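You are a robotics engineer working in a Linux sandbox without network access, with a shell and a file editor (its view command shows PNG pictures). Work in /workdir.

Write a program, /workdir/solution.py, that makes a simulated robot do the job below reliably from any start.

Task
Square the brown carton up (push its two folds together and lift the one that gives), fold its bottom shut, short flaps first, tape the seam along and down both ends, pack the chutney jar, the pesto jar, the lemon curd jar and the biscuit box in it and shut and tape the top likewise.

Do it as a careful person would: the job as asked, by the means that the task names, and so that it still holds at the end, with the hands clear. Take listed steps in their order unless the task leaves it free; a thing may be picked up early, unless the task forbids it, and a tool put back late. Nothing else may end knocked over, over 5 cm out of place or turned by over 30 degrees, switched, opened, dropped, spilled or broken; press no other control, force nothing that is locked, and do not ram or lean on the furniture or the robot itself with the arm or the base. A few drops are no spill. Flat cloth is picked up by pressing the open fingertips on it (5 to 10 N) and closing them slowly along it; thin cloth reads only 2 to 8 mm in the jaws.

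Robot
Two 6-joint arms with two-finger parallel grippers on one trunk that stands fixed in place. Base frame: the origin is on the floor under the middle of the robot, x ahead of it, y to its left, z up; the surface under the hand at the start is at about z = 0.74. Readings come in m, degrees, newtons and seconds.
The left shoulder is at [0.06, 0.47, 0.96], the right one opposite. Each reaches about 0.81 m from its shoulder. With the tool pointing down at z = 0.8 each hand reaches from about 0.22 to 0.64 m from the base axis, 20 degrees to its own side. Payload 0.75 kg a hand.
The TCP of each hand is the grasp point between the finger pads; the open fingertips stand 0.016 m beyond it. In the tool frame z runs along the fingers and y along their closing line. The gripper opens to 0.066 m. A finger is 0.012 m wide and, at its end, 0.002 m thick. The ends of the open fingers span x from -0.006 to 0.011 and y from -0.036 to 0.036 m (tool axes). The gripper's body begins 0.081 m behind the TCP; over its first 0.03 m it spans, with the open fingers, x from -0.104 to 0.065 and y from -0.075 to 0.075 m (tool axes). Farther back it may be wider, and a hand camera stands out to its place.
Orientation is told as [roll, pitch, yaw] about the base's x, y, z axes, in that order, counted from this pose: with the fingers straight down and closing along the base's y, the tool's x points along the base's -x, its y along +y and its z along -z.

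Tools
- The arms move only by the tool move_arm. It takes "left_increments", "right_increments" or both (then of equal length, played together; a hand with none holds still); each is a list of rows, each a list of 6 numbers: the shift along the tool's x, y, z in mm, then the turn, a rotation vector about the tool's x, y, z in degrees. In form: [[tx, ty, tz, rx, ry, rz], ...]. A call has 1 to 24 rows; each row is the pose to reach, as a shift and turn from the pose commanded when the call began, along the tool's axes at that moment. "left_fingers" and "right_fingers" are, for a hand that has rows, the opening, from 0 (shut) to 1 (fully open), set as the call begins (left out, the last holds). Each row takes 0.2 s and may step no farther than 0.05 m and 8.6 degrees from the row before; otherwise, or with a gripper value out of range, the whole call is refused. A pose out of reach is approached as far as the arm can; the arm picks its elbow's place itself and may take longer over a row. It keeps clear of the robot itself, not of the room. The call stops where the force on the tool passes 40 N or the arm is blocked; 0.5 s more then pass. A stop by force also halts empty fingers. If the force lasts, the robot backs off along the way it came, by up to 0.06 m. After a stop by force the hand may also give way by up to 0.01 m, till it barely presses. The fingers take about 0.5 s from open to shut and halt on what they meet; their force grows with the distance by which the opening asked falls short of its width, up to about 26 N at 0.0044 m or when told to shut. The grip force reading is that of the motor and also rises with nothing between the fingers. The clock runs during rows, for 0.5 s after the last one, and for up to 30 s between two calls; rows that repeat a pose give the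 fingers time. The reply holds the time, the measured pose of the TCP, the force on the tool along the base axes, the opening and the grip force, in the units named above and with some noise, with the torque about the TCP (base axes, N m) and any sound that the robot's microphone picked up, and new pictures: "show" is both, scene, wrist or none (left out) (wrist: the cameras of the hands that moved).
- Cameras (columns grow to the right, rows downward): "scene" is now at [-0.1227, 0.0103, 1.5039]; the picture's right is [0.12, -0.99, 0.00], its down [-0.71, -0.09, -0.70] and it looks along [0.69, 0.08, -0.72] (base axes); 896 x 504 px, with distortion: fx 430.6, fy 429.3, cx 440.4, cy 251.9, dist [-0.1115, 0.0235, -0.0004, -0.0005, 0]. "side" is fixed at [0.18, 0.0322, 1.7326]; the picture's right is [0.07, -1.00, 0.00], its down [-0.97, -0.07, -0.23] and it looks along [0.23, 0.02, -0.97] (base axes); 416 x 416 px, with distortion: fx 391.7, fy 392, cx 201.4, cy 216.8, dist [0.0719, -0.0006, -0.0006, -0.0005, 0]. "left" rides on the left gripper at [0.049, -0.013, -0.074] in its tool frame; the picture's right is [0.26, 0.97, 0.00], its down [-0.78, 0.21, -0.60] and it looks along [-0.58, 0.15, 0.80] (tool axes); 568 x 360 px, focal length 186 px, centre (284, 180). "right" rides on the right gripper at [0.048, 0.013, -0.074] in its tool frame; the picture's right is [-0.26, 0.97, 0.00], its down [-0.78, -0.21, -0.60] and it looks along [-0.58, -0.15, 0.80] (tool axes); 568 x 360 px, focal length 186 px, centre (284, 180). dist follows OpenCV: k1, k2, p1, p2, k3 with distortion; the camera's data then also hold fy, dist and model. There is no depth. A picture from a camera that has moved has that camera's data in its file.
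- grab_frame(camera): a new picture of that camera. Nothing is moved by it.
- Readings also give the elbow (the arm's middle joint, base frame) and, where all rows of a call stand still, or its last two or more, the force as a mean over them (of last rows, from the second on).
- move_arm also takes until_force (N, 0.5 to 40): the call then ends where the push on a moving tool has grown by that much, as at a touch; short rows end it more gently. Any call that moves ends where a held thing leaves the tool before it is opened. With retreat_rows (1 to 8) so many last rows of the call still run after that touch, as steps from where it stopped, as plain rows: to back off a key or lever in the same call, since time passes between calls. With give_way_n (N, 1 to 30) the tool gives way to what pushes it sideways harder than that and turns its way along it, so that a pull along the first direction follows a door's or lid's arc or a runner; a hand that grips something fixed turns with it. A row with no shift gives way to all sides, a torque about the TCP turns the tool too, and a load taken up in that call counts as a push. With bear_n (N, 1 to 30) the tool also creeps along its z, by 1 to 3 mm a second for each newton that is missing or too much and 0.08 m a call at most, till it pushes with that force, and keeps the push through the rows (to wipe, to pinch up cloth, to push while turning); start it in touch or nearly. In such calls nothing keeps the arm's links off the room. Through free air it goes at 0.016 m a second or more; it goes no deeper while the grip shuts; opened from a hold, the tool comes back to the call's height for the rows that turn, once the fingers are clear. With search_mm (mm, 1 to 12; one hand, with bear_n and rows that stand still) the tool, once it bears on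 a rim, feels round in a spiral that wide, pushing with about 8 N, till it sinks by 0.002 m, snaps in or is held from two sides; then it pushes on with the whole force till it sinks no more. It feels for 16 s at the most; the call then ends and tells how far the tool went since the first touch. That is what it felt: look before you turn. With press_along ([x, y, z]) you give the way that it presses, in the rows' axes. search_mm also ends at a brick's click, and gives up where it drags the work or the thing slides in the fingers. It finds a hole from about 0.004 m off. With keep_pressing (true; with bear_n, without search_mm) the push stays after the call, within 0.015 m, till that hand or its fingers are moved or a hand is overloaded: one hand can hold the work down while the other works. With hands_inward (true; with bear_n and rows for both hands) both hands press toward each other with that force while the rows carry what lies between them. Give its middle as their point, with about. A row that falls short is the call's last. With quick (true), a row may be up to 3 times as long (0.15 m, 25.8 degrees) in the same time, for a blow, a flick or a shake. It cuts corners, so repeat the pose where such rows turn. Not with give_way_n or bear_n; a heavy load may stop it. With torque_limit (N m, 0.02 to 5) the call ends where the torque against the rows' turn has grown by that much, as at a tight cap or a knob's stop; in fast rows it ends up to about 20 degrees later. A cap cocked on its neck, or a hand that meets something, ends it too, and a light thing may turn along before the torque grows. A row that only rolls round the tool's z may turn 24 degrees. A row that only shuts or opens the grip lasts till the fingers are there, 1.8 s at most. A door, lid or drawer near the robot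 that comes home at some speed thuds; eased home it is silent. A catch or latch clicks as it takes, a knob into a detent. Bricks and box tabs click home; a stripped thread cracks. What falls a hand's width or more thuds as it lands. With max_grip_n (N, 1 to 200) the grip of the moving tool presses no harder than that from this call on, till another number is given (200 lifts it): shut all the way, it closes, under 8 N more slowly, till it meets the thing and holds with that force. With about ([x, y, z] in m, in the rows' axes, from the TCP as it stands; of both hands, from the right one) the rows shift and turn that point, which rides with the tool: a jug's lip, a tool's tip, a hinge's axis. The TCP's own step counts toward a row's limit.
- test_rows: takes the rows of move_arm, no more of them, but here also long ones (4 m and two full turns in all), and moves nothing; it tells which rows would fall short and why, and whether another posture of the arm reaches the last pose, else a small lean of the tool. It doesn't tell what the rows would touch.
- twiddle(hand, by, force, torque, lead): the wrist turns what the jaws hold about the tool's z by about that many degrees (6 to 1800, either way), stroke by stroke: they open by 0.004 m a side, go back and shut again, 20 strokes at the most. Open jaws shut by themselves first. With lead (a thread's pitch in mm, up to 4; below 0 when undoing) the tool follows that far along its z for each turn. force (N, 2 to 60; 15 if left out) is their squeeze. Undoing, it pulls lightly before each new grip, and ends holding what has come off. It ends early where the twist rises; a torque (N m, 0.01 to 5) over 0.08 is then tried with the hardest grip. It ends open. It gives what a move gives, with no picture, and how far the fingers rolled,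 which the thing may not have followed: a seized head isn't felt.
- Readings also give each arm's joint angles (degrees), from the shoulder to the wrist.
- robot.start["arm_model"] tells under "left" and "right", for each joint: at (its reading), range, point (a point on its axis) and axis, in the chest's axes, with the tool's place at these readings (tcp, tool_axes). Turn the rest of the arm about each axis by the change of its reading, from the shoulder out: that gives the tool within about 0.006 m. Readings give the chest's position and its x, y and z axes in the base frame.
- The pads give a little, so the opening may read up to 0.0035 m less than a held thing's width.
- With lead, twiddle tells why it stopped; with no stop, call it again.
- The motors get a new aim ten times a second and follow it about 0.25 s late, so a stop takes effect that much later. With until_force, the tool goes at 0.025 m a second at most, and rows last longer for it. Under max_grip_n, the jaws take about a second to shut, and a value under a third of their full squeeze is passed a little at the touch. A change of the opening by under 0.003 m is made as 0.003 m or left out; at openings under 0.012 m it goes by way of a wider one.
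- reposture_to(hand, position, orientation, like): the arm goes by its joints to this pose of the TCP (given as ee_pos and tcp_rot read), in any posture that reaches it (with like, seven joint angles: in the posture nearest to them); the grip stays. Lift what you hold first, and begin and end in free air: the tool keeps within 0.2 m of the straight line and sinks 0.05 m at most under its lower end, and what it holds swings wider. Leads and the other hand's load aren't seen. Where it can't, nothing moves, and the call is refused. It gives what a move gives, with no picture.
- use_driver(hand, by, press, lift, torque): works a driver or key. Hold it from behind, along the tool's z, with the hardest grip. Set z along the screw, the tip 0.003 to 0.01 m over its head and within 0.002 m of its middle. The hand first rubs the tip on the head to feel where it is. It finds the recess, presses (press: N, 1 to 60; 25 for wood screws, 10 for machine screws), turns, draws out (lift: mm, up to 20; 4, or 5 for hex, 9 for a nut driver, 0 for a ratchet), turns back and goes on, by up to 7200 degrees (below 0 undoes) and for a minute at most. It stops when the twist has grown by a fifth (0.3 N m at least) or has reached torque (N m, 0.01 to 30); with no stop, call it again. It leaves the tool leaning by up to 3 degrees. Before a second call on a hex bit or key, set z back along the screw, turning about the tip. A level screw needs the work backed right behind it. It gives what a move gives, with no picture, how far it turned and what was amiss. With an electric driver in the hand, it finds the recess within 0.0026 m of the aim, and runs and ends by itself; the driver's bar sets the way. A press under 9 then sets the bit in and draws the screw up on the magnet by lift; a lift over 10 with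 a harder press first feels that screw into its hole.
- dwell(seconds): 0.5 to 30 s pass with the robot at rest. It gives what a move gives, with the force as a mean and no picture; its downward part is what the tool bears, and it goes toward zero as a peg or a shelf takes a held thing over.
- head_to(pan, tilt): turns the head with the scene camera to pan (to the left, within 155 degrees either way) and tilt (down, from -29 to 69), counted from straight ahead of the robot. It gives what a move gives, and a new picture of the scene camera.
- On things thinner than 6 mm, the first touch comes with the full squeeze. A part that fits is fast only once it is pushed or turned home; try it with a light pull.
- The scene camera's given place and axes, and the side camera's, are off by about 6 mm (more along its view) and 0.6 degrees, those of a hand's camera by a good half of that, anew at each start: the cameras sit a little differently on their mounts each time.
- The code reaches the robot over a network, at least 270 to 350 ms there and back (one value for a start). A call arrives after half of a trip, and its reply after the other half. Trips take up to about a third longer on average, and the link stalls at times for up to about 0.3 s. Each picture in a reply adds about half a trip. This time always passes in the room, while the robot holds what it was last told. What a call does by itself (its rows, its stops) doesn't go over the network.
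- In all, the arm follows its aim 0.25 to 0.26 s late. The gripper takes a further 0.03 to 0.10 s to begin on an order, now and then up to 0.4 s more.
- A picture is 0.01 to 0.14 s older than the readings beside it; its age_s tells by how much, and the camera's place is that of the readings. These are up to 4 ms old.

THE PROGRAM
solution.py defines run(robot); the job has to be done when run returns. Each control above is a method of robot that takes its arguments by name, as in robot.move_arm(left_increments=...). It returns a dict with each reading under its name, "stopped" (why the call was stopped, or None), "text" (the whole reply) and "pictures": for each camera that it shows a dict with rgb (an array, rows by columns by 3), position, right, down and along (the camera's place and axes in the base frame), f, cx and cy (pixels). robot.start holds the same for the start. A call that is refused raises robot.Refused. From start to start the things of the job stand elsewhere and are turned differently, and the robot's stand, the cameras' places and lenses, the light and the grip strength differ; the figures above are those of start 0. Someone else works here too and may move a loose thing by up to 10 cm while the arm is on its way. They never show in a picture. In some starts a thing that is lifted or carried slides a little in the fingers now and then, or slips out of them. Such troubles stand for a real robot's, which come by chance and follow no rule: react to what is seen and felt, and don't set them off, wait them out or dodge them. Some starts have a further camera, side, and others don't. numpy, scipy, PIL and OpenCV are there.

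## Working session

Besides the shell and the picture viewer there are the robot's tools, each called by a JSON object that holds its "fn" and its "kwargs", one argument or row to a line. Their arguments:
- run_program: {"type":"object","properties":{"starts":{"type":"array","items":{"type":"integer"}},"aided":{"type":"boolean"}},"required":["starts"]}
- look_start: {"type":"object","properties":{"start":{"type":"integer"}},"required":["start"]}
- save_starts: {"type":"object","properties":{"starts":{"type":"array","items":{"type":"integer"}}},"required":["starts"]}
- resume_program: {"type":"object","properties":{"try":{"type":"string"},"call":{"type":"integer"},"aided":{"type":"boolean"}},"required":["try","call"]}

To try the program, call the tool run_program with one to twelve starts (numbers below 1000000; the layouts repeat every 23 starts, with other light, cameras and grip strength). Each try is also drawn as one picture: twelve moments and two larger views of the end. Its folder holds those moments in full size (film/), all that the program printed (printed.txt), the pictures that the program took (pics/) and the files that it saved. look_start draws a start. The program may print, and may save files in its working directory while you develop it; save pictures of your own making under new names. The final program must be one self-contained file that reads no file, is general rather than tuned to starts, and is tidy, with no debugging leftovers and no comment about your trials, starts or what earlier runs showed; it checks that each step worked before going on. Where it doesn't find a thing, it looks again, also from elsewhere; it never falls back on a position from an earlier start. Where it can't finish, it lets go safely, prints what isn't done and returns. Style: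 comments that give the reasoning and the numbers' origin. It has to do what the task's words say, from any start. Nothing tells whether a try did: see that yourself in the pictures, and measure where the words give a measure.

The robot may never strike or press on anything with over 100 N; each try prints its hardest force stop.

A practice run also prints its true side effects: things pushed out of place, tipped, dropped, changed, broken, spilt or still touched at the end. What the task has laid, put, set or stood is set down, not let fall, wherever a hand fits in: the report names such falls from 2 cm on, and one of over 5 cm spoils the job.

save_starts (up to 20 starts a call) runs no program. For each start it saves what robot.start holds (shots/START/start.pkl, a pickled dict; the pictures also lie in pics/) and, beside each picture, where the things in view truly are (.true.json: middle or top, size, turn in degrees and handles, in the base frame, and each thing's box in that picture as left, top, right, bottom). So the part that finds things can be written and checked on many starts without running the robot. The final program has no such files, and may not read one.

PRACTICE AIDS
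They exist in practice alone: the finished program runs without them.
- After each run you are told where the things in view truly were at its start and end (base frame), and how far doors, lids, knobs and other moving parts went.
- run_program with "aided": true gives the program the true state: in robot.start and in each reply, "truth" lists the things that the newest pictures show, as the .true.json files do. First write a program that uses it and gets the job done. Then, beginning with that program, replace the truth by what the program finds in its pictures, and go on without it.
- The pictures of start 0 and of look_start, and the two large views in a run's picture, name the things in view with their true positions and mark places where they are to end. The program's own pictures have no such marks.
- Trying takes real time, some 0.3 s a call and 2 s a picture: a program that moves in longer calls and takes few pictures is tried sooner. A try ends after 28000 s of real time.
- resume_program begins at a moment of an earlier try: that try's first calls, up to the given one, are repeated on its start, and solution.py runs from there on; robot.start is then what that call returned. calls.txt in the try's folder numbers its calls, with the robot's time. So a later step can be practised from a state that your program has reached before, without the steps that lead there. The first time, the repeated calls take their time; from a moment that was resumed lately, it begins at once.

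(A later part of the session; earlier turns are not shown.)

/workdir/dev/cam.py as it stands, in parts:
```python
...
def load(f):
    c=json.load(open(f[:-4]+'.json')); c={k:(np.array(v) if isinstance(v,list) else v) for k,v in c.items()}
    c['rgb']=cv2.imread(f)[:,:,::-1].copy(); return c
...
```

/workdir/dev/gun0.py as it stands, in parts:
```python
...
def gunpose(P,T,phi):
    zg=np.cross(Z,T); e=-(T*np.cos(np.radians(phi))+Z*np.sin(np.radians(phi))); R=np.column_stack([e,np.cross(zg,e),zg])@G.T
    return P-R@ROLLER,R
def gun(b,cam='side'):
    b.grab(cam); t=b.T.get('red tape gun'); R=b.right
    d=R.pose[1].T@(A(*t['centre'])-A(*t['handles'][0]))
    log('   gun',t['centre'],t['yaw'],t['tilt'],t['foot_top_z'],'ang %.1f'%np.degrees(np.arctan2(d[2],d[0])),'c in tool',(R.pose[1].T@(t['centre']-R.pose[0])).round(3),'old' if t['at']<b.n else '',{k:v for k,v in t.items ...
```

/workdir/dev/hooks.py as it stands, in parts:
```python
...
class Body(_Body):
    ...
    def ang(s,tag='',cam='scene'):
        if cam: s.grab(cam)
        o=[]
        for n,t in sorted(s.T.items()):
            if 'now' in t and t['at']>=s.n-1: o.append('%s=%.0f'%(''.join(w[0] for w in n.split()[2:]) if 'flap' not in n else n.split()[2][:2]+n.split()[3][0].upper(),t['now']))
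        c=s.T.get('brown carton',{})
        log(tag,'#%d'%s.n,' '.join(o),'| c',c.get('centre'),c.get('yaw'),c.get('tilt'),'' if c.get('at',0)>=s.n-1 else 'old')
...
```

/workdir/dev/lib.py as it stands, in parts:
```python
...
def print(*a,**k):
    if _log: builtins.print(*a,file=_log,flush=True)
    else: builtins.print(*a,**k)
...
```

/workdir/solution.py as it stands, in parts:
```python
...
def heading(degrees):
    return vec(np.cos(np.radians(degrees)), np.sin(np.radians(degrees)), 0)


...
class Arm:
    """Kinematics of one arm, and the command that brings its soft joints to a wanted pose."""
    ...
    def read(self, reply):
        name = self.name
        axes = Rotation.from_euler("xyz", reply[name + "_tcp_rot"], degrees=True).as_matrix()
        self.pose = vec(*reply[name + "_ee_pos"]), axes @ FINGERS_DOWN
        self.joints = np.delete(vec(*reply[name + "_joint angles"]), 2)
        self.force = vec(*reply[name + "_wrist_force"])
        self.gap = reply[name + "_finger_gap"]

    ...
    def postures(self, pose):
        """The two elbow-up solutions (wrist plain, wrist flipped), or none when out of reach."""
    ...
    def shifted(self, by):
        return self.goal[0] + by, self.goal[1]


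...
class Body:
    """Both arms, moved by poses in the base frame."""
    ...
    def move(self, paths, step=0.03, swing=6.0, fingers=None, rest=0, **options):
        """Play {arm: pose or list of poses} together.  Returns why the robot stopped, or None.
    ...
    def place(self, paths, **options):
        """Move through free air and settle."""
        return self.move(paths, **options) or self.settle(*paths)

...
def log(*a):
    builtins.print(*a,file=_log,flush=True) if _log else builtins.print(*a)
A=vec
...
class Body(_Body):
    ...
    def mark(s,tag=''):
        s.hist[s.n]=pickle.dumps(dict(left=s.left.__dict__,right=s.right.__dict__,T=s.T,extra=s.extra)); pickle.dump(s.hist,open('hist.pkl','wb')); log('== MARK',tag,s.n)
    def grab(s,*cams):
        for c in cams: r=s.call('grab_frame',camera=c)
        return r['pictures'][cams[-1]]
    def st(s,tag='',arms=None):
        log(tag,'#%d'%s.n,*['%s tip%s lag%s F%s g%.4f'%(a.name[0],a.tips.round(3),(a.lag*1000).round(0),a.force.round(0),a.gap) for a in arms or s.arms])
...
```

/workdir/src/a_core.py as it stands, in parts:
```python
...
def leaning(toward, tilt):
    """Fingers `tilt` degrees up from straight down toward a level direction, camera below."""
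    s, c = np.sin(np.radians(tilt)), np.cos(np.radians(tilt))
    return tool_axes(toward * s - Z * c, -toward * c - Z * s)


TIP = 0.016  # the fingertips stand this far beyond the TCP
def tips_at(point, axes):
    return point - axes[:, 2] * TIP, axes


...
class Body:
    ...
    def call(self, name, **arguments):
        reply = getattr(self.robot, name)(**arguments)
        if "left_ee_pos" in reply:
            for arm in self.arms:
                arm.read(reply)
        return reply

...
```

```bash
cd /workdir; cat dev/hooks.py; cat dev/gun0.py; cat dev/e2.py; cat dev/e4.py; cat mk.sh; cat L; ls dev runs
```

```text
# ======================= development hooks =======================
import builtins,pickle,os,glob,time as _time
np.set_printoptions(precision=4, suppress=True, linewidth=200)
_log=open('log.txt','a') if os.path.exists('.link') else None
def log(*a):
    builtins.print(*a,file=_log,flush=True) if _log else builtins.print(*a)
A=vec
_Body=Body
class Body(_Body):
    def __init__(s,robot,resume=None):
        _Body.__init__(s,robot); s.n=0; s.T={}; s.hist={}; s.note(robot.start); s.extra={}
        if resume:
            run,n=resume; H=pickle.load(open(glob.glob('/workdir/runs/%s*/hist.pkl'%run)[0],'rb'))
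            s.n=n; s.hist={k:v for k,v in H.items() if k<=n}; st=pickle.loads(H[n])
            for a in s.arms:
                if n and 'left_ee_pos' in robot.start: a.__dict__.update({k:v for k,v in st[a.name].items() if k not in('pose','joints','force','gap')})
                else: a.__dict__.update(st[a.name])
            s.T=st['T']; s.extra=st['extra']
    def note(s,r):
        for t in r.get('truth') or []: s.T[t['name']]=dict(t,at=s.n)
        if r.get('stopped'): log('STOPPED',s.n,r['stopped'][:110])
        ex=[l for l in r['text'].split('\n') if l and not l.startswith(('left_','right_','chest','head pan','time_s','taken','left joints allow','right joints allow','stops so far','stopped in'))]
        if ex: log('  [%d]'%s.n,' | '.join(ex))
    def call(s,name,**k):
        r=_Body.call(s,name,**k); s.n+=1; s.note(r); return r
    def mark(s,tag=''):
        s.hist[s.n]=pickle.dumps(dict(left=s.left.__dict__,right=s.right.__dict__,T=s.T,extra=s.extra)); pickle.dump(s.hist,open('hist.pkl','wb')); log('== MARK',tag,s.n)
    def grab(s,*cams):
        for c in cams: r=s.call('grab_frame',camera=c)
        return r['pictures'][cams[-1]]
    def st(s,tag='',arms=None):
        log(tag,'#%d'%s.n,*['%s tip%s lag%s F%s g%.4f'%(a.name[0],a.tips.round(3),(a.lag*1000).round(0),a.force.round(0),a.gap) for a in arms or s.arms])
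    def ang(s,tag='',cam='scene'):
        if cam: s.grab(cam)
        o=[]
        for n,t in sorted(s.T.items()):
            if 'now' in t and t['at']>=s.n-1: o.append('%s=%.0f'%(''.join(w[0] for w in n.split()[2:]) if 'flap' not in n else n.split()[2][:2]+n.split()[3][0].upper(),t['now']))
        c=s.T.get('brown carton',{})
        log(tag,'#%d'%s.n,' '.join(o),'| c',c.get('centre'),c.get('yaw'),c.get('tilt'),'' if c.get('at',0)>=s.n-1 else 'old')
    def repo(s,arm,pose,flip=0):
        q=arm.postures(pose)[flip]; arm.goal_joints=q; arm.lean*=0; arm.trim*=0; p,R=arm.sent=arm.aim(pose)
        return s.call('reposture_to',hand=arm.name,position=list(map(float,p)),orientation=list(map(float,Rotation.from_matrix(R@FINGERS_DOWN).as_euler('xyz',degrees=True))),like=list(map(float,np.insert(q,2,0))))
def flat_frame(T):
    i=T['brown carton inside']; u=heading(i['yaw']); v=np.cross(Z,u)
    o=A(*i['top'])+v*.0445; o[2]=.74
    return o,u,v
al=np.radians(47)
eT=A(np.cos(al),0,np.sin(al)); nT=A(0,-1,0); G=np.column_stack([eT,nT,np.cross(eT,nT)])
ROLLER=G@A(.194,-.0325,.013)
def gunpose(P,T,phi):
    zg=np.cross(Z,T); e=-(T*np.cos(np.radians(phi))+Z*np.sin(np.radians(phi))); R=np.column_stack([e,np.cross(zg,e),zg])@G.T
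    return P-R@ROLLER,R
def gun(b,cam='side'):
    b.grab(cam); t=b.T.get('red tape gun'); R=b.right
    d=R.pose[1].T@(A(*t['centre'])-A(*t['handles'][0]))
    log('   gun',t['centre'],t['yaw'],t['tilt'],t['foot_top_z'],'ang %.1f'%np.degrees(np.arctan2(d[2],d[0])),'c in tool',(R.pose[1].T@(t['centre']-R.pose[0])).round(3),'old' if t['at']<b.n else '',{k:v for k,v in t.items() if k not in('name','centre','yaw','tilt','foot_top_z','handles','at','size','box')})
def run(robot):
    b=Body(robot); o,u,v=flat_frame(b.T); L,R=b.arms
    RL=leaning(u,20); RR=leaning(-u,40)
    Apt=o-u*.1; B=o+u*.1; C=o+u*.25
    b.repo(L,tips_at(Apt-u*.025+Z*.12,RL)); b.repo(R,tips_at(C+u*.025+Z*.12,RR))
    b.move({L:tips_at(Apt-u*.02+Z*.016,RL),R:tips_at(C+u*.02+Z*.016,RR)},fingers={L:0,R:0}); b.st('above')
    b.settle(L,R); b.st('settled')
    b.feel({L:-Z,R:-Z},.03); b.st('down')
    b.move({a:(a.goal[0]+Z*(a.pose[0][2]-a.goal[0][2]+.0015),a.goal[1]) for a in b.arms}); b.st('up')
    for i in range(7):
        d=.01 if i==0 else .004
        b.move({L:L.shifted(u*d),R:R.shifted(-u*d)}); b.st('in')
    b.ang(); b.mark()
    p0=R.goal[0].copy(); 
    for a in (5,10,20,35,50,70,90):
        t=np.radians(a); 
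        b.move({R:(p0+(.15*np.cos(t)-.15)*u+Z*(.15*np.sin(t)-.015*a/90),RR)},step=.015); b.st(a); b.ang()
    b.mark()
    b.move({R:R.shifted(u*.05)}); b.ang('released')
    b.call('dwell',seconds=10); b.ang('later')
def run(robot):
    b=Body(robot,resume=('013',19)); o,u,v=A(.358,.006,.74),heading(-72),heading(18); L,R=b.arms
    b.move({L:L.shifted(Z*.1)}); b.move({L:L.shifted(Y*.15+Z*.05)})
    for P,T,phi,d in ((A(.46,-.13,.7525),heading(170),60,.018),(o-u*.025+v*.02+Z*.011,-v,55,.018)):
        b.place({R:gunpose(P+Z*.03,T,phi)})
        b.move({R:gunpose(P+Z*(.006-d),T,phi)},step=.005,rest=5); b.st('pressed',[R]); gun(b,'scene')
        for i in range(3):
            b.move({R:R.shifted(T*.02)},step=.005); b.st('drag',[R])
        gun(b,'scene'); b.mark()
        b.move({R:R.shifted(Z*.06)},step=.01); b.st('up',[R]); gun(b,'scene'); b.grab('side')
#!/bin/bash
cd /workdir; cat src/*.py dev/hooks.py "$@" > solution.py; python3 -m py_compile solution.py
#!/bin/bash
d=$(ls -dt /workdir/runs/*/ | head -1); [ -n "$1" ] && d=$(ls -d /workdir/runs/$1*/|head -1); echo $d $(date +%H:%M); cut -c1-${W:-190} $d/log.txt
dev:
an1.py
an2.py
an3.py
cam.py
e1.py
e2.py
e3.py
e4.py
gun0.py
hooks.py
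lib.py
mont.py

runs:
003_start0
004_start0
005_start0
006_start0
007_start0
008_start1
009_start0
010_start1
011_start0
012_start0
013_start0
014_start0
```

View /workdir/start0/pics/000_scene.png

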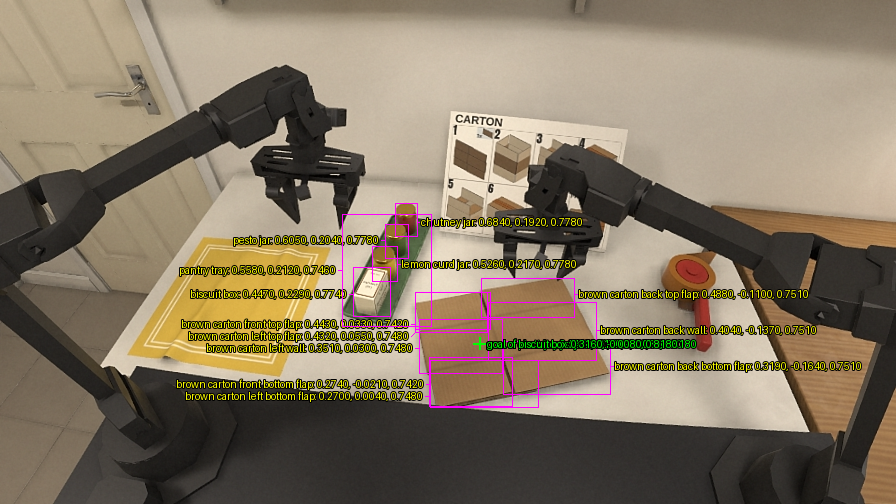

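```bash
cd /workdir; ls shots/0 shots/0/pics v pics | head -80; python3 - <<'E'
import json,glob
for f in glob.glob('shots/0/pics/*scene*.true.json')+glob.glob('shots/0/*scene*.true.json'):
    d=json.load(open(f))
    for t in (d if isinstance(d,list) else d.get('things',d)): print(t)
E
./L 014; ./L 013; ls runs/013_start0 runs/013_start0/*/ | head -80
```

```text
pics:

shots/0:
pics
start.pkl

shots/0/pics:
000_left.json
000_left.png
000_left.true.json
000_right.json
000_right.png
000_right.true.json
000_scene.json
000_scene.png
000_scene.true.json
000_side.json
000_side.png
000_side.true.json

v:
a.png
all0.png
all1.png
all2.png
all3.png
b.png
c.png
m.png
{'name': 'brown carton', 'centre': [0.358, 0.006, 0.742], 'size': [0.2, 0.101, 0.004], 'yaw': -72.0, 'tilt': 0, 'foot_top_z': [0.74, 0.743]}
{'name': 'chutney jar', 'centre': [0.684, 0.192, 0.778], 'size': [0.052, 0.052, 0.069], 'yaw': 73.0, 'tilt': 0, 'foot_top_z': [0.744, 0.813], 'box': [395, 203, 417, 236]}
{'name': 'brown carton inside', 'top': [0.316, -0.008, 0.818], 'size': [0.188, 0.138], 'yaw': -72.0}
{'name': 'pesto jar', 'centre': [0.605, 0.204, 0.778], 'size': [0.052, 0.052, 0.069], 'yaw': 82.0, 'tilt': 0, 'foot_top_z': [0.744, 0.813], 'box': [385, 224, 408, 258]}
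{'name': 'lemon curd jar', 'centre': [0.526, 0.217, 0.778], 'size': [0.052, 0.052, 0.069], 'yaw': 91.0, 'tilt': 0, 'foot_top_z': [0.744, 0.813], 'box': [372, 246, 397, 281]}
{'name': 'biscuit box', 'centre': [0.447, 0.229, 0.774], 'size': [0.045, 0.085, 0.06], 'yaw': 81.0, 'tilt': 0, 'foot_top_z': [0.744, 0.804], 'box': [353, 267, 390, 316]}
{'name': 'brown carton back bottom flap', 'centre': [0.319, -0.164, 0.751], 'handles': [[0.3, -0.204, 0.751]], 'moves': 'turns', 'axis': [0.3, -0.95, 0.0], 'pivot': [0.355, -0.153, 0.751], 'now': 0.0, 'shut_open': [90.0, 0.0], 'box': [503, 341, 610, 394]}
{'name': 'brown carton back wall', 'centre': [0.404, -0.137, 0.751], 'moves': 'turns', 'axis': [-0.95, -0.3, 0.0], 'pivot': [0.434, -0.232, 0.749], 'now': 178.0, 'shut_open': [90.0, 0.0], 'box': [488, 302, 596, 360]}
{'name': 'brown carton front bottom flap', 'centre': [0.274, -0.021, 0.742], 'handles': [[0.235, 0.001, 0.742]], 'moves': 'turns', 'axis': [-0.3, 0.95, 0.0], 'pivot': [0.31, -0.01, 0.742], 'now': 0.0, 'shut_open': [90.0, 0.0], 'box': [430, 360, 538, 407]}
{'name': 'brown carton left bottom flap', 'centre': [0.27, 0.004, 0.748], 'handles': [[0.249, -0.028, 0.749]], 'moves': 'turns', 'axis': [0.3, -0.95, 0.03], 'pivot': [0.306, 0.015, 0.748], 'now': 0.0, 'shut_open': [90.0, 0.0], 'box': [429, 357, 512, 406]}
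{'name': 'brown carton left wall', 'centre': [0.351, 0.03, 0.748], 'moves': 'turns', 'axis': [-0.95, -0.3, 0.0], 'pivot': [0.373, -0.042, 0.749], 'now': 2.0, 'shut_open': [90.0, 0.0], 'box': [419, 319, 502, 373]}
{'name': 'brown carton back top flap', 'centre': [0.488, -0.11, 0.751], 'handles': [[0.517, -0.101, 0.751]], 'moves': 'turns', 'axis': [-0.3, 0.95, 0.0], 'pivot': [0.452, -0.122, 0.751], 'now': 0.0, 'shut_open': [90.0, 0.0], 'box': [481, 278, 574, 317]}
{'name': 'brown carton front top flap', 'centre': [0.443, 0.033, 0.742], 'handles': [[0.471, 0.042, 0.742]], 'moves': 'turns', 'axis': [0.3, -0.95, 0.0], 'pivot': [0.406, 0.021, 0.742], 'now': 0.0, 'shut_open': [90.0, 0.0], 'box': [415, 292, 490, 329]}
{'name': 'brown carton left top flap', 'centre': [0.432, 0.055, 0.748], 'handles': [[0.46, 0.064, 0.748]], 'moves': 'turns', 'axis': [-0.3, 0.95, -0.03], 'pivot': [0.395, 0.044, 0.748], 'now': 0.0, 'shut_open': [90.0, 0.0], 'box': [415, 292, 487, 332]}
{'name': 'pantry tray', 'centre': [0.558, 0.212, 0.746], 'size': [0.11, 0.34, 0.012], 'yaw': 81.0, 'tilt': 0, 'foot_top_z': [0.74, 0.752], 'box': [342, 214, 431, 326]}
/workdir/runs/014_start0/ 00:25
pressed #24 r tip[ 0.405 -0.092  0.93 ] lag[ -3.  -4. -15.] F[ 0. -2.  5.] g0.0218
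   gun [0.435, -0.118, 0.906] -8.0 89 [0.745, 1.067] ang 47.5 c in tool [ 0.042 -0.015  0.029]  {}
drag #26 r tip[ 0.388 -0.091  0.929] lag[ -5.  -1. -14.] F[4. 4. 1.] g0.0218
/workdir/runs/013_start0/ 00:25
[  -2.6841   14.0061   89.6579    0.       76.336  -168.6841] [array([ 23.7019,  -4.0465, 105.6275,  37.6507,  44.5575, -83.5527]), array([  23.7019,   -4.0465,  105.6275, -142.3493,  -44.55
upright #12 l tip[0.336 0.248 1.071] lag[ 0. -0. -0.] F[ 1. -1.  1.] g0.0659 r tip[ 0.445 -0.102  0.994] lag[-2.  1.  1.] F[-4. -3. -6.] g0.0218
   gun [0.471, -0.125, 0.964] -8.0 91 [0.798, 1.13] ang 48.5 c in tool [ 0.04  -0.018  0.032]  {}
hold #17 l tip[0.347 0.05  0.77 ] lag[-4.  3. -8.] F[ 2. -2.  3.] g0.0000 r tip[ 0.446 -0.101  0.996] lag[-3.  0. -1.] F[-2. -1. -5.] g0.0218
== MARK  19
down #20 r tip[ 0.444 -0.102  0.959] lag[-1.  1.  1.] F[ 2. -0. -0.] g0.0218
down #21 r tip[ 0.443 -0.101  0.956] lag[-0.  1.  1.] F[ 0.  0. -1.] g0.0218
down #22 r tip[ 0.443 -0.102  0.951] lag[-0.  1.  2.] F[ 0. -0. -0.] g0.0218
down #23 r tip[ 0.443 -0.102  0.947] lag[-0.  1.  1.] F[ 1. -1. -0.] g0.0218
down #24 r tip[ 0.442 -0.102  0.944] lag[0. 1. 1.] F[0. 0. 0.] g0.0218
down #25 r tip[ 0.444 -0.101  0.943] lag[-2.  0. -2.] F[-0. -0.  3.] g0.0218
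down #26 r tip[ 0.446 -0.1    0.943] lag[-3. -1. -6.] F[ 0. -0.  5.] g0.0218
   gun [0.472, -0.124, 0.912] -7.0 90 [0.746, 1.078] ang 47.9 c in tool [ 0.041 -0.017  0.031]  {}
== MARK  28
drag #29 r tip[ 0.428 -0.098  0.942] lag[-4.  0. -5.] F[ 6.  4. -0.] g0.0218
drag #30 r tip[ 0.408 -0.095  0.942] lag[-5.  1. -5.] F[ 6.  4. -1.] g0.0218
   gun [0.435, -0.118, 0.913] -7.0 90 [0.747, 1.078] ang 48.7 c in tool [ 0.04  -0.017  0.032]  {}
drag #32 r tip[ 0.389 -0.091  0.942] lag[-5.  0. -5.] F[6. 5. 1.] g0.0218
drag #33 r tip[ 0.368 -0.087  0.942] lag[-3.  1. -5.] F[4. 4. 1.] g0.0218
   gun [0.394, -0.11, 0.913] -5.0 91 [0.748, 1.079] ang 48.5 c in tool [ 0.039 -0.017  0.031]  {}
drag #35 r tip[ 0.348 -0.084  0.942] lag[-4.  0. -5.] F[7. 4. 1.] g0.0218
drag #36 r tip[ 0.329 -0.08   0.941] lag[-4.  0. -4.] F[5. 4. 0.] g0.0218
   gun [0.354, -0.1, 0.914] -4.0 91 [0.748, 1.08] ang 49.2 c in tool [ 0.036 -0.016  0.031]  {}
== MARK  37
100 #38 r tip[ 0.423 -0.094  0.94 ] lag[ -4.  -2. -12.] F[-4. -2.  7.] g0.0227
   gun [0.423, -0.116, 0.892] 169.0 90 [0.729, 1.055] ang 45.2 c in tool [ 0.048 -0.013  0.034]  {}
120 #40 r tip[ 0.474 -0.105  0.901] lag[-1. -1. -5.] F[-8. -4.  3.] g0.0233
   gun [0.456, -0.124, 0.851] 171.0 89 [0.689, 1.013] ang 45.8 c in tool [ 0.05  -0.014  0.038]  {}
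135 #42 r tip[ 0.511 -0.109  0.884] lag[ -5.  -2. -23.] F[-7. -3. 16.] g0.0233
   gun [0.481, -0.124, 0.837] 171.0 89 [0.689, 0.984] ang 44.4 c in tool [ 0.051 -0.015  0.038]  {}
runs/013_start0:
calls.txt
film
film.png
hist.pkl
log.txt
pics
printed.txt
solution.py

runs/013_start0/film/:
00_0s.png
01_5s.png
02_16s.png
03_22s.png
04_25s.png
05_31s.png
06_41s.png
07_44s.png
08_51s.png
09_54s.png
10_59s.png
11_60s.png

runs/013_start0/pics/:
012_scene.json
012_scene.png
017_scene.json
017_scene.png
018_scene.json
018_scene.png
033_scene.json
033_scene.png
034_right.json
034_right.png
037_scene.json
037_scene.png
040_scene.json
040_scene.png
043_scene.json
043_scene.png
045_scene.json
045_scene.png
047_scene.json
047_scene.png
049_scene.json
049_scene.png
```

```bash
cd /workdir; for r in runs/00[3-9]* runs/01[0-2]*; do echo $r $(ls $r/pics | grep png | tr '\n' ' '); done; cat dev/mont.py; cat dev/cam.py; cat runs/013_start0/printed.txt | head -20
```

```text
runs/003_start0 000_left.png 000_right.png 000_scene.png 000_side.png 002_right.png 004_right.png 007_right.png 009_scene.png 010_scene.png
runs/004_start0 000_left.png 000_right.png 000_scene.png 000_side.png 001_scene.png
runs/005_start0 000_left.png 000_right.png 000_scene.png 000_side.png 002_right.png 005_right.png 007_right.png 010_right.png
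runs/006_start0 000_left.png 000_right.png 000_scene.png 000_side.png 006_left.png 007_right.png 020_left.png 021_right.png 022_scene.png 024_scene.png 026_scene.png 028_scene.png 030_scene.png 032_scene.png 034_scene.png 036_scene.png 038_scene.png 041_scene.png
runs/007_start0 000_left.png 000_right.png 000_scene.png 000_side.png 018_left.png 019_right.png 020_scene.png 022_scene.png 024_scene.png 026_scene.png 028_scene.png 030_scene.png 032_scene.png 034_scene.png 036_scene.png 039_scene.png
runs/008_start1 000_left.png 000_right.png 000_scene.png 000_side.png
runs/009_start0 000_left.png 000_right.png 000_scene.png 000_side.png 019_left.png 020_right.png 021_scene.png 023_scene.png 025_scene.png 027_scene.png 029_scene.png 031_scene.png 033_scene.png 035_scene.png 037_scene.png 040_scene.png
runs/010_start1 000_left.png 000_right.png 000_scene.png 000_side.png
runs/011_start0 000_left.png 000_right.png 000_scene.png 000_side.png 022_scene.png 024_scene.png 026_scene.png 028_scene.png 030_scene.png 032_scene.png 034_scene.png 036_scene.png 038_scene.png 041_scene.png
runs/012_start0 000_left.png 000_right.png 000_scene.png 000_side.png 005_right.png 011_scene.png 019_scene.png 020_side.png 036_scene.png 037_right.png 040_scene.png 043_scene.png 046_scene.png 048_scene.png
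#!/usr/bin/env python3
"""mont.py RUN PATTERN [scale] [cols] [crop l,t,r,b] [slice a:b] -> v/m.png"""
import sys,glob,os
from PIL import Image,ImageDraw
run=sys.argv[1]
if run=='last': run=sorted(glob.glob('/workdir/runs/*'),key=os.path.getmtime)[-1]
elif not os.path.isdir(run): run=glob.glob('/workdir/runs/'+run+'*')[0]
fs=[]
for p in sys.argv[2].split(','): fs+=glob.glob(run+'/pics/*'+p+'*.png') if '/' not in p else glob.glob(run+'/'+p+'*.png')
fs=sorted(set(fs))
sc=float(sys.argv[3]) if len(sys.argv)>3 else 1
cols=int(sys.argv[4]) if len(sys.argv)>4 else 3
crop=tuple(map(int,sys.argv[5].split(','))) if len(sys.argv)>5 and sys.argv[5]!='-' else None
if len(sys.argv)>6: fs=eval('fs['+sys.argv[6]+']')
ims=[]
for f in fs:
    im=Image.open(f).convert('RGB')
    if crop and ('scene' in f or 'film' in f or len(sys.argv[2].split(','))==1): im=im.crop(crop)
    im=im.resize((int(im.width*sc),int(im.height*sc)),Image.LANCZOS); ImageDraw.Draw(im).text((3,3),os.path.basename(f)[:-4],fill=(0,0,255)); ims.append(im)
w=max(i.width for i in ims);h=max(i.height for i in ims)
W=Image.new('RGB',(w*min(cols,len(ims)),h*((len(ims)+cols-1)//cols)))
for k,i in enumerate(ims): W.paste(i,(k%cols*w,k//cols*h))
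W.save('/workdir/v/m.png'); print(run,len(ims),W.size)
import json,numpy as np,cv2
def load(f):
    c=json.load(open(f[:-4]+'.json')); c={k:(np.array(v) if isinstance(v,list) else v) for k,v in c.items()}
    c['rgb']=cv2.imread(f)[:,:,::-1].copy(); return c
def K(c): return np.array([[c['f'],0,c['cx']],[0,c.get('fy',c['f']),c['cy']],[0,0,1.]])
def Rm(c): return np.array([c['right'],c['down'],c['along']])
def proj(c,P):
    X=(np.atleast_2d(P)-c['position'])@Rm(c).T
    return cv2.projectPoints(X,np.zeros(3),np.zeros(3),K(c),np.array(c.get('dist',[0.]*5),float))[0].reshape(-1,2)
def ray(c,px):
    n=cv2.undistortPoints(np.array(px,float).reshape(-1,1,2),K(c),np.array(c.get('dist',[0.]*5),float)).reshape(-1,2)
    return np.c_[n,np.ones(len(n))]@Rm(c)
def onz(c,px,z):
    d=ray(c,px); return c['position']+d*((z-c['position'][2])/d[:,2])[:,None]
def ortho(c,o,ex,ey,n,m,s):
    j,i=np.meshgrid(np.arange(n)-n/2,np.arange(m)-m/2)
    P=o+j[...,None]*s*ex-i[...,None]*s*ey
    uv=proj(c,P.reshape(-1,3)).reshape(m,n,2).astype(np.float32)
    return cv2.remap(c['rgb'],uv[...,0],uv[...,1],cv2.INTER_CUBIC)
Traceback (most recent call last):
  File "solution.py", line 345, in run
    b.move({R:gunpose(P,T,phi)},swing=3); b.st(phi,[R]); gun(b,'scene')
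    ~~~~~~^^^^^^^^^^^^^^^^^^^^^^^^^^^^^^
  File "solution.py", line 211, in move
    rows[arm] += [arm.aim(pose) for pose in between(arm.goal, end, max(1, int(np.ceil(count - 1e-6))))]
                  ~~~~~~~^^^^^^
  File "solution.py", line 142, in aim
    raise Failed(f"the {self.name} arm cannot reach {np.round(pose[0], 3)}")
<run_path>.Failed: the right arm cannot reach [ 0.531 -0.128  0.832]
```

View /workdir/runs/013_start0/pics/033_scene.png

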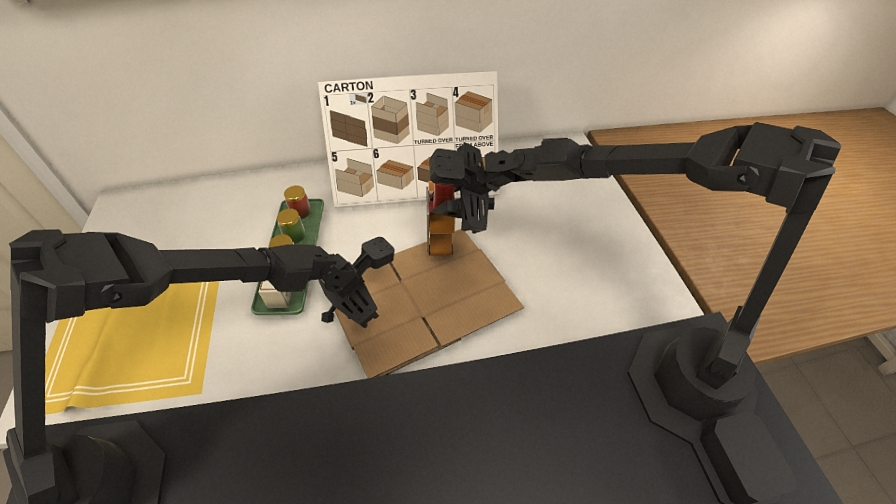

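```bash
cd /workdir; cat > dev/e4.py <<'E'
def run(robot):
    b=Body(robot,resume=('013',19)); o,u,v=A(.358,.006,.74),heading(-72),heading(18); L,R=b.arms
    b.move({L:L.shifted(Z*.1)}); b.move({L:L.shifted(Y*.15+Z*.05)})
    for P,T,phi,d in ((o-u*.025+v*.02+Z*.011,-v,75,.018),):
        b.place({R:gunpose(P+Z*.03,T,phi)}); log(R.goal_joints)
        b.move({R:gunpose(P+Z*(.006-d),T,phi)},step=.005,rest=5); b.st('pressed',[R]); gun(b,'scene')
        for i in range(4):
            b.move({R:R.shifted(T*.02)},step=.005); b.st('drag',[R]); log(R.goal_joints)
        gun(b,'scene'); b.mark()
        b.move({R:R.shifted(Z*.06)},step=.01); b.st('up',[R]); gun(b,'scene'); b.grab('side'); log(b.T.keys())
E
cat > dev/t.py <<'E'
import sys; sys.path.insert(0,'/workdir')
exec(open('/workdir/solution.py').read())
o,u,v=A(.358,.006,.74),heading(-72),heading(18)
R=Arm('right')
for phi in (55,65,75,85):
  for s in (0,.08):
    print(phi,s,[q.round(0) for q in R.postures(gunpose(o-u*.025+v*(.02-s)+Z*.011,-v,phi))])
print([q.round(0) for q in R.postures(gunpose(A(.42,-.12,.74),heading(170),60))])
E
./mk.sh dev/gun0.py dev/e4.py; python3 dev/t.py
```

```text
55 0 [array([  61.,   17.,  110.,   86.,   12., -141.]), array([ 61.,  17., 110., -94., -12.,  39.])]
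55 0.08 [array([ 70.,   9., 122., 133.,   7., 178.]), array([ 70.,   9., 122., -47.,  -7.,  -2.])]
65 0 [array([  56.,   21.,   98.,   53.,   26., -104.]), array([  56.,   21.,   98., -127.,  -26.,   76.])]
65 0.08 [array([  64.,   12.,  113.,   59.,   17., -106.]), array([  64.,   12.,  113., -121.,  -17.,   74.])]
75 0 [array([ 52.,  28.,  83.,  45.,  41., -90.]), array([  52.,   28.,   83., -135.,  -41.,   90.])]
75 0.08 [array([ 58.,  17., 101.,  49.,  32., -92.]), array([  58.,   17.,  101., -131.,  -32.,   88.])]
85 0 [array([ 48.,  38.,  65.,  42.,  57., -79.]), array([  48.,   38.,   65., -138.,  -57.,  101.])]
85 0.08 [array([ 53.,  25.,  88.,  46.,  46., -83.]), array([  53.,   25.,   88., -134.,  -46.,   97.])]
[array([  52.,    7.,  124., -179.,    2.,  139.]), array([ 52.,   7., 124.,   1.,  -2., -41.])]
```

{"fn": "resume_program", "kwargs": {
  "try": "013_start0",
  "call": 19,
  "aided": true
}}

```text
start 0: the program ran to its end; ended at 54 s after 14 calls; force stops 0; side effects: tape gun is still touched; picture: runs/015_start0/film.png
truly, at the start (base frame, m): brown carton middle [0.358, 0.006, 0.742], turned -72.0 degrees; chutney jar middle [0.684, 0.192, 0.778], turned 73.0 degrees; brown carton inside top [0.316, -0.008, 0.818], turned -72.0 degrees; pesto jar middle [0.605, 0.204, 0.778], turned 82.0 degrees; lemon curd jar middle [0.526, 0.217, 0.778], turned 91.0 degrees; biscuit box middle [0.447, 0.229, 0.774], turned 81.0 degrees; brown carton back bottom flap middle [0.319, -0.164, 0.751], turned to 0.0 degrees (shut 90.0, open 0.0); brown carton back wall middle [0.404, -0.137, 0.751], turned to 178.0 degrees (shut 90.0, open 0.0); brown carton front bottom flap middle [0.274, -0.021, 0.742], turned to 0.0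 degrees (shut 90.0, open 0.0); brown carton left bottom flap middle [0.27, 0.004, 0.748], turned to 0.0 degrees (shut 90.0, open 0.0); brown carton left wall middle [0.351, 0.03, 0.748], turned to 2.0 degrees (shut 90.0, open 0.0); brown carton back top flap middle [0.488, -0.11, 0.751], turned to 0.0 degrees (shut 90.0, open 0.0); brown carton front top flap middle [0.443, 0.033, 0.742], turned to 0.0 degrees (shut 90.0, open 0.0); brown carton left top flap middle [0.432, 0.055, 0.748], turned to 0.0 degrees (shut 90.0, open 0.0); pantry tray middle [0.558, 0.212, 0.746], turned 81.0 degrees
truly, at the end (base frame, m): brown carton middle [0.358, 0.006, 0.742], turned -72.0 degrees; chutney jar middle [0.684, 0.192, 0.778], turned 73.0 degrees; brown carton inside top [0.316, -0.008, 0.818], turned -72.0 degrees; pesto jar middle [0.605, 0.204, 0.778], turned 82.0 degrees; lemon curd jar middle [0.526, 0.217, 0.778], turned 91.0 degrees; biscuit box middle [0.447, 0.229, 0.774], turned 81.0 degrees; red tape gun middle [0.302, 0.018, 0.939], turned 11.0 degrees; brown carton left bottom flap middle [0.27, 0.004, 0.748], turned to 0.0 degrees (shut 90.0, open 0.0); brown carton front bottom flap middle [0.273, -0.021, 0.742], turned to 0.0 degrees (shut 90.0, open 0.0); brown carton left wall middle [0.351, 0.03, 0.748], turned to 2.0 degrees (shut 90.0, open 0.0); brown carton left top flap middle [0.432, 0.055, 0.748], turned to 0.0 degrees (shut 90.0, open 0.0); brown carton front top flap middle [0.443, 0.033, 0.742], turned to 0.0 degrees (shut 90.0, open 0.0); pantry tray middle [0.558, 0.212, 0.746], turned 81.0 degrees; brown carton back bottom flap middle [0.319, -0.164, 0.751], turned to 0.0 degrees (shut 90.0, open 0.0); brown carton back wall middle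 [0.404, -0.137, 0.751], turned to 178.0 degrees (shut 90.0, open 0.0); brown carton back top flap middle [0.488, -0.11, 0.751], turned to 0.0 degrees (shut 90.0, open 0.0)
truly, parts that move: brown carton back bottom flap turns from 90 (shut) to 0 (open) degrees: 0 at the start, 0 to 0 on the way, 0 at the end; brown carton back wall turns from 90 (shut) to 0 (open) degrees: 178 at the start, 178 to 178 on the way, 178 at the end; brown carton front bottom flap turns from 90 (shut) to 0 (open) degrees: 0 at the start, 0 to 0 on the way, 0 at the end; brown carton left bottom flap turns from 90 (shut) to 0 (open) degrees: 0 at the start, 0 to 0 on the way, 0 at the end; brown carton left wall turns from 90 (shut) to 0 (open) degrees: 2 at the start, 2 to 2 on the way, 2 at the end; brown carton back top flap turns from 90 (shut) to 0 (open) degrees: 0 at the start, 0 to 0 on the way, 0 at the end; brown carton front top flap turns from 90 (shut) to 0 (open) degrees: 0 at the start, 0 to 0 on the way, 0 at the end; brown carton left top flap turns from 90 (shut) to 0 (open) degrees: 0 at the start, 0 to 0 on the way, 0 at the end
```

```bash
cd /workdir; W=260 ./L; python3 dev/mont.py last scene 2 2 250,100,600,400 -2:
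```

```text
/workdir/runs/015_start0/ 00:28
[ 51.6672  26.1303  80.3618  41.3719  44.4284 -85.0103]
pressed #24 r tip[0.349 0.061 0.945] lag[ -2.  -7. -21.] F[ 1.  1. 14.] g0.0218
   gun [0.381, 0.053, 0.912] 13.0 88 [0.745, 1.078] ang 44.4 c in tool [ 0.041 -0.017  0.032]  {}
drag #26 r tip[0.335 0.052 0.944] lag[ -7.  -4. -20.] F[4. 7. 8.] g0.0218
[ 53.0582  26.0317  89.1156  47.8315  37.338  -92.878 ]
drag #27 r tip[0.318 0.045 0.943] lag[ -8.  -4. -19.] F[6. 7. 8.] g0.0218
[ 54.5526  23.2613  93.7284  49.1575  35.1117 -93.7074]
drag #28 r tip[0.299 0.039 0.943] lag[ -9.  -3. -19.] F[5. 7. 8.] g0.0218
[ 56.1601  20.6156  98.0427  50.4359  32.9489 -94.3444]
drag #29 r tip[0.278 0.033 0.943] lag[ -7.  -3. -19.] F[5. 6. 8.] g0.0218
[ 57.8911  18.0791 102.089   51.6494  30.8271 -94.7721]
   gun [0.312, 0.025, 0.912] 15.0 88 [0.745, 1.078] ang 45.0 c in tool [ 0.04  -0.018  0.032]  {}
== MARK  30
up #31 r tip[0.27  0.027 0.972] lag[ 0.  2. 11.] F[ 1.  2. -9.] g0.0218
   gun [0.302, 0.018, 0.938] 10.0 87 [0.772, 1.105] ang 46.0 c in tool [ 0.041 -0.018  0.033]  {}
dict_keys(['brown carton', 'chutney jar', 'brown carton inside', 'pesto jar', 'lemon curd jar', 'biscuit box', 'brown carton back bottom flap', 'brown carton back wall', 'brown carton front bottom flap', 'brown carton left bottom flap', 'brown carton left wall
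/workdir/runs/015_start0 2 (1400, 600)
```

View /workdir/v/m.png

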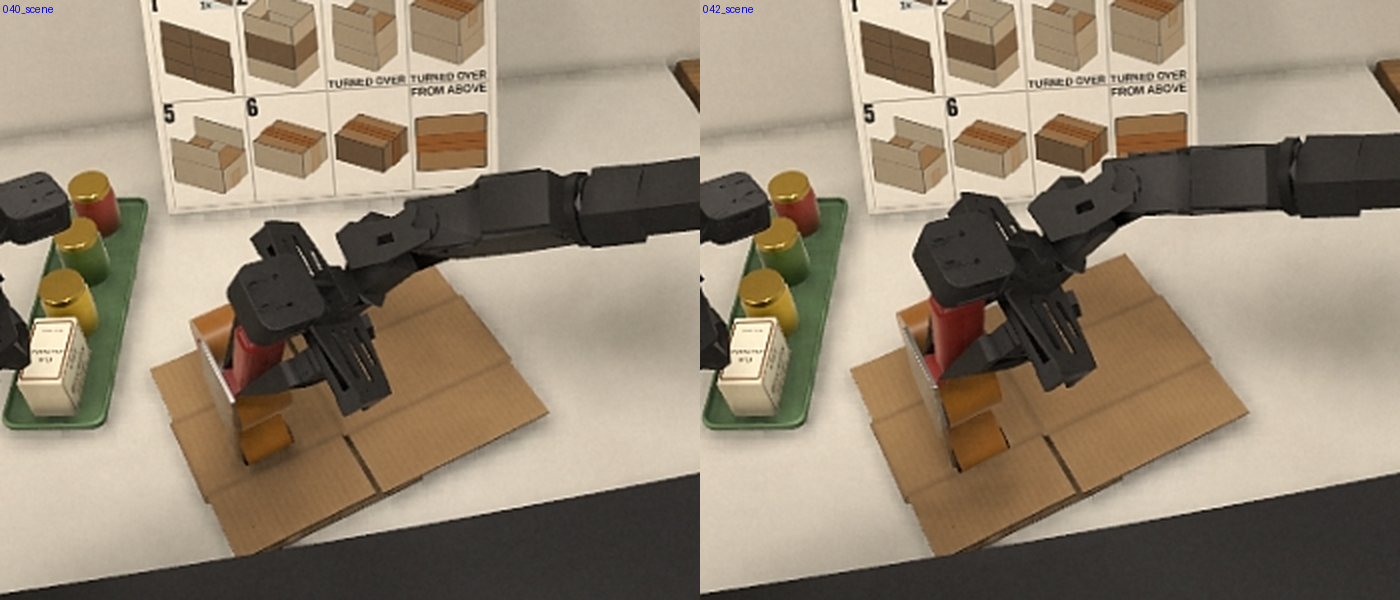

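```bash
cd /workdir
./L 011; cat > dev/e5.py <<'E'
def run(robot):
    b=Body(robot,resume=('011',18)); o,u,v=A(.358,.006,.74),heading(-72),heading(18); L,R=b.arms
    RR=R.goal[1]
    tip=L.goal[0]+L.goal[1][:,2]*TIP
    b.move({L:tips_at(tip+Z*.002,leaning(u,48))},swing=3); b.st('tilt')
    p0=R.goal[0].copy(); 
    def at(a):
        t=np.radians(a); return (p0+(.15*np.cos(t)-.15)*u+Z*(.15*np.sin(t)-.015*a/90),RR)
    b.move({R:[at(a) for a in (5,10,20,35,50,60)]},step=.015); b.st(60); b.ang(); b.mark()
    for a in (75,90,100):
        b.move({R:at(a)},step=.015); b.st(a); b.ang(); b.mark()
    b.move({R:R.shifted(u*.12+Z*.02)},step=.01); b.ang('released'); b.mark()
    b.call('dwell',seconds=10); b.ang('later')
E
./mk.sh dev/e5.py
```

```text
/workdir/runs/011_start0/ 00:29
above #3 l tip[0.32  0.121 0.756] lag[ 2. -1.  0.] F[-2.  3.  3.] g0.0000 r tip[ 0.443 -0.251  0.756] lag[-1. -0. -0.] F[-5. -2.  2.] g0.0000
settled #4 l tip[0.321 0.119 0.756] lag[0. 1. 0.] F[-1.  2.  3.] g0.0000 r tip[ 0.444 -0.251  0.756] lag[-2. -0.  0.] F[ 0. -0.  0.] g0.0000
down #9 l tip[0.322 0.119 0.743] lag[-0.  1. -7.] F[-12.  17.  27.] g0.0000 r tip[ 0.443 -0.251  0.751] lag[-2. -0. -7.] F[-9. -6. 17.] g0.0000
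up #10 l tip[0.321 0.119 0.744] lag[1. 1. 1.] F[ 1. -3. -5.] g0.0000 r tip[ 0.442 -0.251  0.751] lag[-1. -0.  1.] F[ 8.  1. -5.] g0.0000
in #11 l tip[0.327 0.109 0.746] lag[-2.  1. -1.] F[-4.  5.  2.] g0.0000 r tip[ 0.442 -0.249  0.751] lag[-3.  7.  1.] F[ 8. -2. -1.] g0.0000
in #12 l tip[0.327 0.106 0.746] lag[-1.  1. -1.] F[-4.  5.  4.] g0.0000 r tip[ 0.438 -0.239  0.751] lag[-0.  1.  1.] F[ 6.  1. -3.] g0.0000
in #13 l tip[0.329 0.102 0.746] lag[-2.  1. -1.] F[-4.  5.  2.] g0.0000 r tip[ 0.437 -0.237  0.751] lag[-1.  3.  1.] F[ 7. -0. -1.] g0.0000
in #14 l tip[0.33  0.1   0.745] lag[-2. -1. -0.] F[-6.  8.  3.] g0.0000 r tip[ 0.437 -0.235  0.751] lag[-2.  5.  1.] F[ 7. -1. -4.] g0.0000
in #15 l tip[0.33  0.1   0.744] lag[-1. -4.  1.] F[-7. 12.  4.] g0.0000 r tip[ 0.44  -0.234  0.752] lag[-6.  8.  0.] F[ 8. -3. -1.] g0.0000
in #16 l tip[0.332 0.1   0.743] lag[-1. -8.  1.] F[-8. 15.  7.] g0.0000 r tip[ 0.441 -0.235  0.752] lag[-9. 12.  0.] F[ 7. -5.  0.] g0.0000
in #17 l tip[0.334 0.098 0.743] lag[ -2. -10.   1.] F[-10.  19.  10.] g0.0000 r tip[ 0.444 -0.236  0.752] lag[-12.  18.   0.] F[ 8. -7.  0.] g0.0000
 #18 baB=0 baT=0 bw=178 frB=0 frT=0 leB=0 leT=0 lw=2 | c [0.361, 0.003, 0.742] -73.0 0 
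== MARK  18
5 #19 l tip[0.335 0.097 0.743] lag[-3. -9.  1.] F[-8. 15.  7.] g0.0000 r tip[ 0.441 -0.238  0.759] lag[-10.  20.   6.] F[ 9. -6. -5.] g0.0000
 #20 baB=0 baT=0 bw=178 frB=0 frT=0 leB=0 leT=0 lw=2 | c [0.362, 0.002, 0.744] -73.0 1 
10 #21 l tip[0.335 0.096 0.743] lag[-3. -8.  1.] F[-7. 15.  8.] g0.0000 r tip[ 0.442 -0.238  0.77 ] lag[-11.  22.   7.] F[ 8. -7. -6.] g0.0000
 #22 baB=0 baT=0 bw=178 frB=0 frT=0 leB=0 leT=0 lw=2 | c [0.362, 0.002, 0.747] -73.0 3 
20 #23 l tip[0.335 0.096 0.743] lag[-4. -8.  1.] F[-8. 16.  8.] g0.0000 r tip[ 0.443 -0.236  0.794] lag[-14.  25.   6.] F[ 8. -8. -4.] g0.0000
 #24 baB=0 baT=0 bw=178 frB=0 frT=0 leB=0 leT=0 lw=2 | c [0.362, 0.002, 0.754] -73.0 7 
35 #25 l tip[0.335 0.096 0.743] lag[-4. -8.  1.] F[-8. 16.  9.] g0.0000 r tip[ 0.448 -0.227  0.83 ] lag[-24.  34.   3.] F[  4. -13.  -2.] g0.0000
 #26 baB=0 baT=0 bw=158 frB=0 frT=0 leB=0 leT=0 lw=22 riB=-0 | c [0.365, 0.001, 0.75] -72.0 5 
50 #27 l tip[0.336 0.096 0.743] lag[-4. -8.  1.] F[-7. 15.  9.] g0.0000 r tip[ 0.433 -0.188  0.862] lag[-18.  20.  -4.] F[ 2. -8.  2.] g0.0000
 #28 baB=0 baT=-0 bw=129 frB=0 frT=0 leB=0 leT=-0 lw=51 riB=-0 | c [0.365, 0.0, 0.742] -72.0 0 
70 #29 l tip[0.336 0.096 0.743] lag[-4. -8.  1.] F[-11.  19.  12.] g0.0000 r tip[ 0.429 -0.156  0.884] lag[-27.  32.  -3.] F[  0. -14.  -0.] g0.0000
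 #30 baB=0 baT=-0 bw=115 frB=0 frT=0 leB=0 leT=-0 lw=65 riB=-0 | c [0.366, -0.001, 0.743] -72.0 0 
STOPPED 31 stopped in row 4 (right hand): the arm was blocked (hand on something outside); the commanded pose is now the 
90 #31 l tip[0.336 0.096 0.743] lag[-4. -8.  1.] F[-1.  2.  1.] g0.0000 r tip[ 0.448 -0.155  0.88 ] lag[0. 0. 0.] F[6. 1. 0.] g0.0000
 #32 baB=0 baT=-0 bw=117 frB=1 frT=0 leB=0 leT=-0 lw=63 riB=-0 | c [0.373, 0.002, 0.742] -68.0 0 
== MARK  32
released #34 baB=0 baT=0 bw=158 frB=1 frT=0 leB=-0 leT=-0 lw=22 riB=-0 | c [0.374, 0.0, 0.742] -68.0 0 
later #36 baB=0 baT=0 bw=158 frB=1 frT=0 leB=-0 leT=-0 lw=22 riB=-0 | c [0.374, 0.0, 0.742] -68.0 0 
```

{"fn": "resume_program", "kwargs": {
  "try": "011_start0",
  "call": 18,
  "aided": true
}}

```text
start 0: the program ran to its end; ended at 51 s after 13 calls; force stops 0; side effects: none; picture: runs/016_start0/film.png
truly, at the start (base frame, m): brown carton middle [0.358, 0.006, 0.742], turned -72.0 degrees; chutney jar middle [0.684, 0.192, 0.778], turned 73.0 degrees; brown carton inside top [0.316, -0.008, 0.818], turned -72.0 degrees; pesto jar middle [0.605, 0.204, 0.778], turned 82.0 degrees; lemon curd jar middle [0.526, 0.217, 0.778], turned 91.0 degrees; biscuit box middle [0.447, 0.229, 0.774], turned 81.0 degrees; brown carton back bottom flap middle [0.319, -0.164, 0.751], turned to 0.0 degrees (shut 90.0, open 0.0); brown carton back wall middle [0.404, -0.137, 0.751], turned to 178.0 degrees (shut 90.0, open 0.0); brown carton front bottom flap middle [0.274, -0.021, 0.742], turned to 0.0 degrees (shut 90.0, open 0.0); brown carton left bottom flap middle [0.27, 0.004, 0.748], turned to 0.0 degrees (shut 90.0, open 0.0); brown carton left wall middle [0.351, 0.03, 0.748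], turned to 2.0 degrees (shut 90.0, open 0.0); brown carton back top flap middle [0.488, -0.11, 0.751], turned to 0.0 degrees (shut 90.0, open 0.0); brown carton front top flap middle [0.443, 0.033, 0.742], turned to 0.0 degrees (shut 90.0, open 0.0); brown carton left top flap middle [0.432, 0.055, 0.748], turned to 0.0 degrees (shut 90.0, open 0.0); pantry tray middle [0.558, 0.212, 0.746], turned 81.0 degrees
truly, at the end (base frame, m): brown carton middle [0.348, -0.013, 0.742], turned -74.0 degrees; chutney jar middle [0.684, 0.192, 0.778], turned 73.0 degrees; brown carton inside top [0.305, -0.025, 0.818], turned -74.0 degrees; pesto jar middle [0.605, 0.204, 0.778], turned 82.0 degrees; lemon curd jar middle [0.526, 0.217, 0.778], turned 91.0 degrees; biscuit box middle [0.447, 0.229, 0.774], turned 81.0 degrees; brown carton left wall middle [0.334, 0.034, 0.798], turned to 45.2 degrees (shut 90.0, open 0.0); brown carton back wall middle [0.376, -0.114, 0.852], turned to 134.8 degrees (shut 90.0, open 0.0); brown carton left top flap middle [0.416, 0.057, 0.798], turned to 0.0 degrees (shut 90.0, open 0.0); brown carton back top flap middle [0.462, -0.09, 0.852], turned to 0.0 degrees (shut 90.0, open 0.0); brown carton right wall middle [0.389, -0.161, 0.796], turned to 45.2 degrees (shut 90.0, open 0.0); brown carton left bottom flap middle [0.253, 0.011, 0.798], turned to 0.0 degrees (shut 90.0, open 0.0); brown carton right top flap middle [0.471, -0.139, 0.795], turned to -1.1 degrees (shut 90.0, open 0.0); brown carton front top flap middle [0.433, 0.011, 0.743], turned to 1.2 degrees (shut 90.0, open 0.0); brown carton back bottom flap middle [0.291, -0.138, 0.852], turned to 0.0 degrees (shut 90.0, open 0.0); brown carton right bottom flap middle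 [0.307, -0.184, 0.795], turned to -0.0 degrees (shut 90.0, open 0.0)
truly, parts that move: brown carton back bottom flap turns from 90 (shut) to 0 (open) degrees: 0 at the start, 0 to 0 on the way, 0 at the end; brown carton back wall turns from 90 (shut) to 0 (open) degrees: 178 at the start, 82.8 to 178 on the way, 134.8 at the end; brown carton front bottom flap turns from 90 (shut) to 0 (open) degrees: 0 at the start, 0 to 0.1 on the way, 0.1 at the end; brown carton left bottom flap turns from 90 (shut) to 0 (open) degrees: 0 at the start, 0 to 0 on the way, 0 at the end; brown carton left wall turns from 90 (shut) to 0 (open) degrees: 2 at the start, 2 to 97.2 on the way, 45.2 at the end; brown carton back top flap turns from 90 (shut) to 0 (open) degrees: 0 at the start, 0 to 0 on the way, 0 at the end; brown carton front top flap turns from 90 (shut) to 0 (open) degrees: 0 at the start, 0 to 5.3 on the way, 1.2 at the end; brown carton left top flap turns from 90 (shut) to 0 (open) degrees: 0 at the start, 0 to 0 on the way, 0 at the end
```

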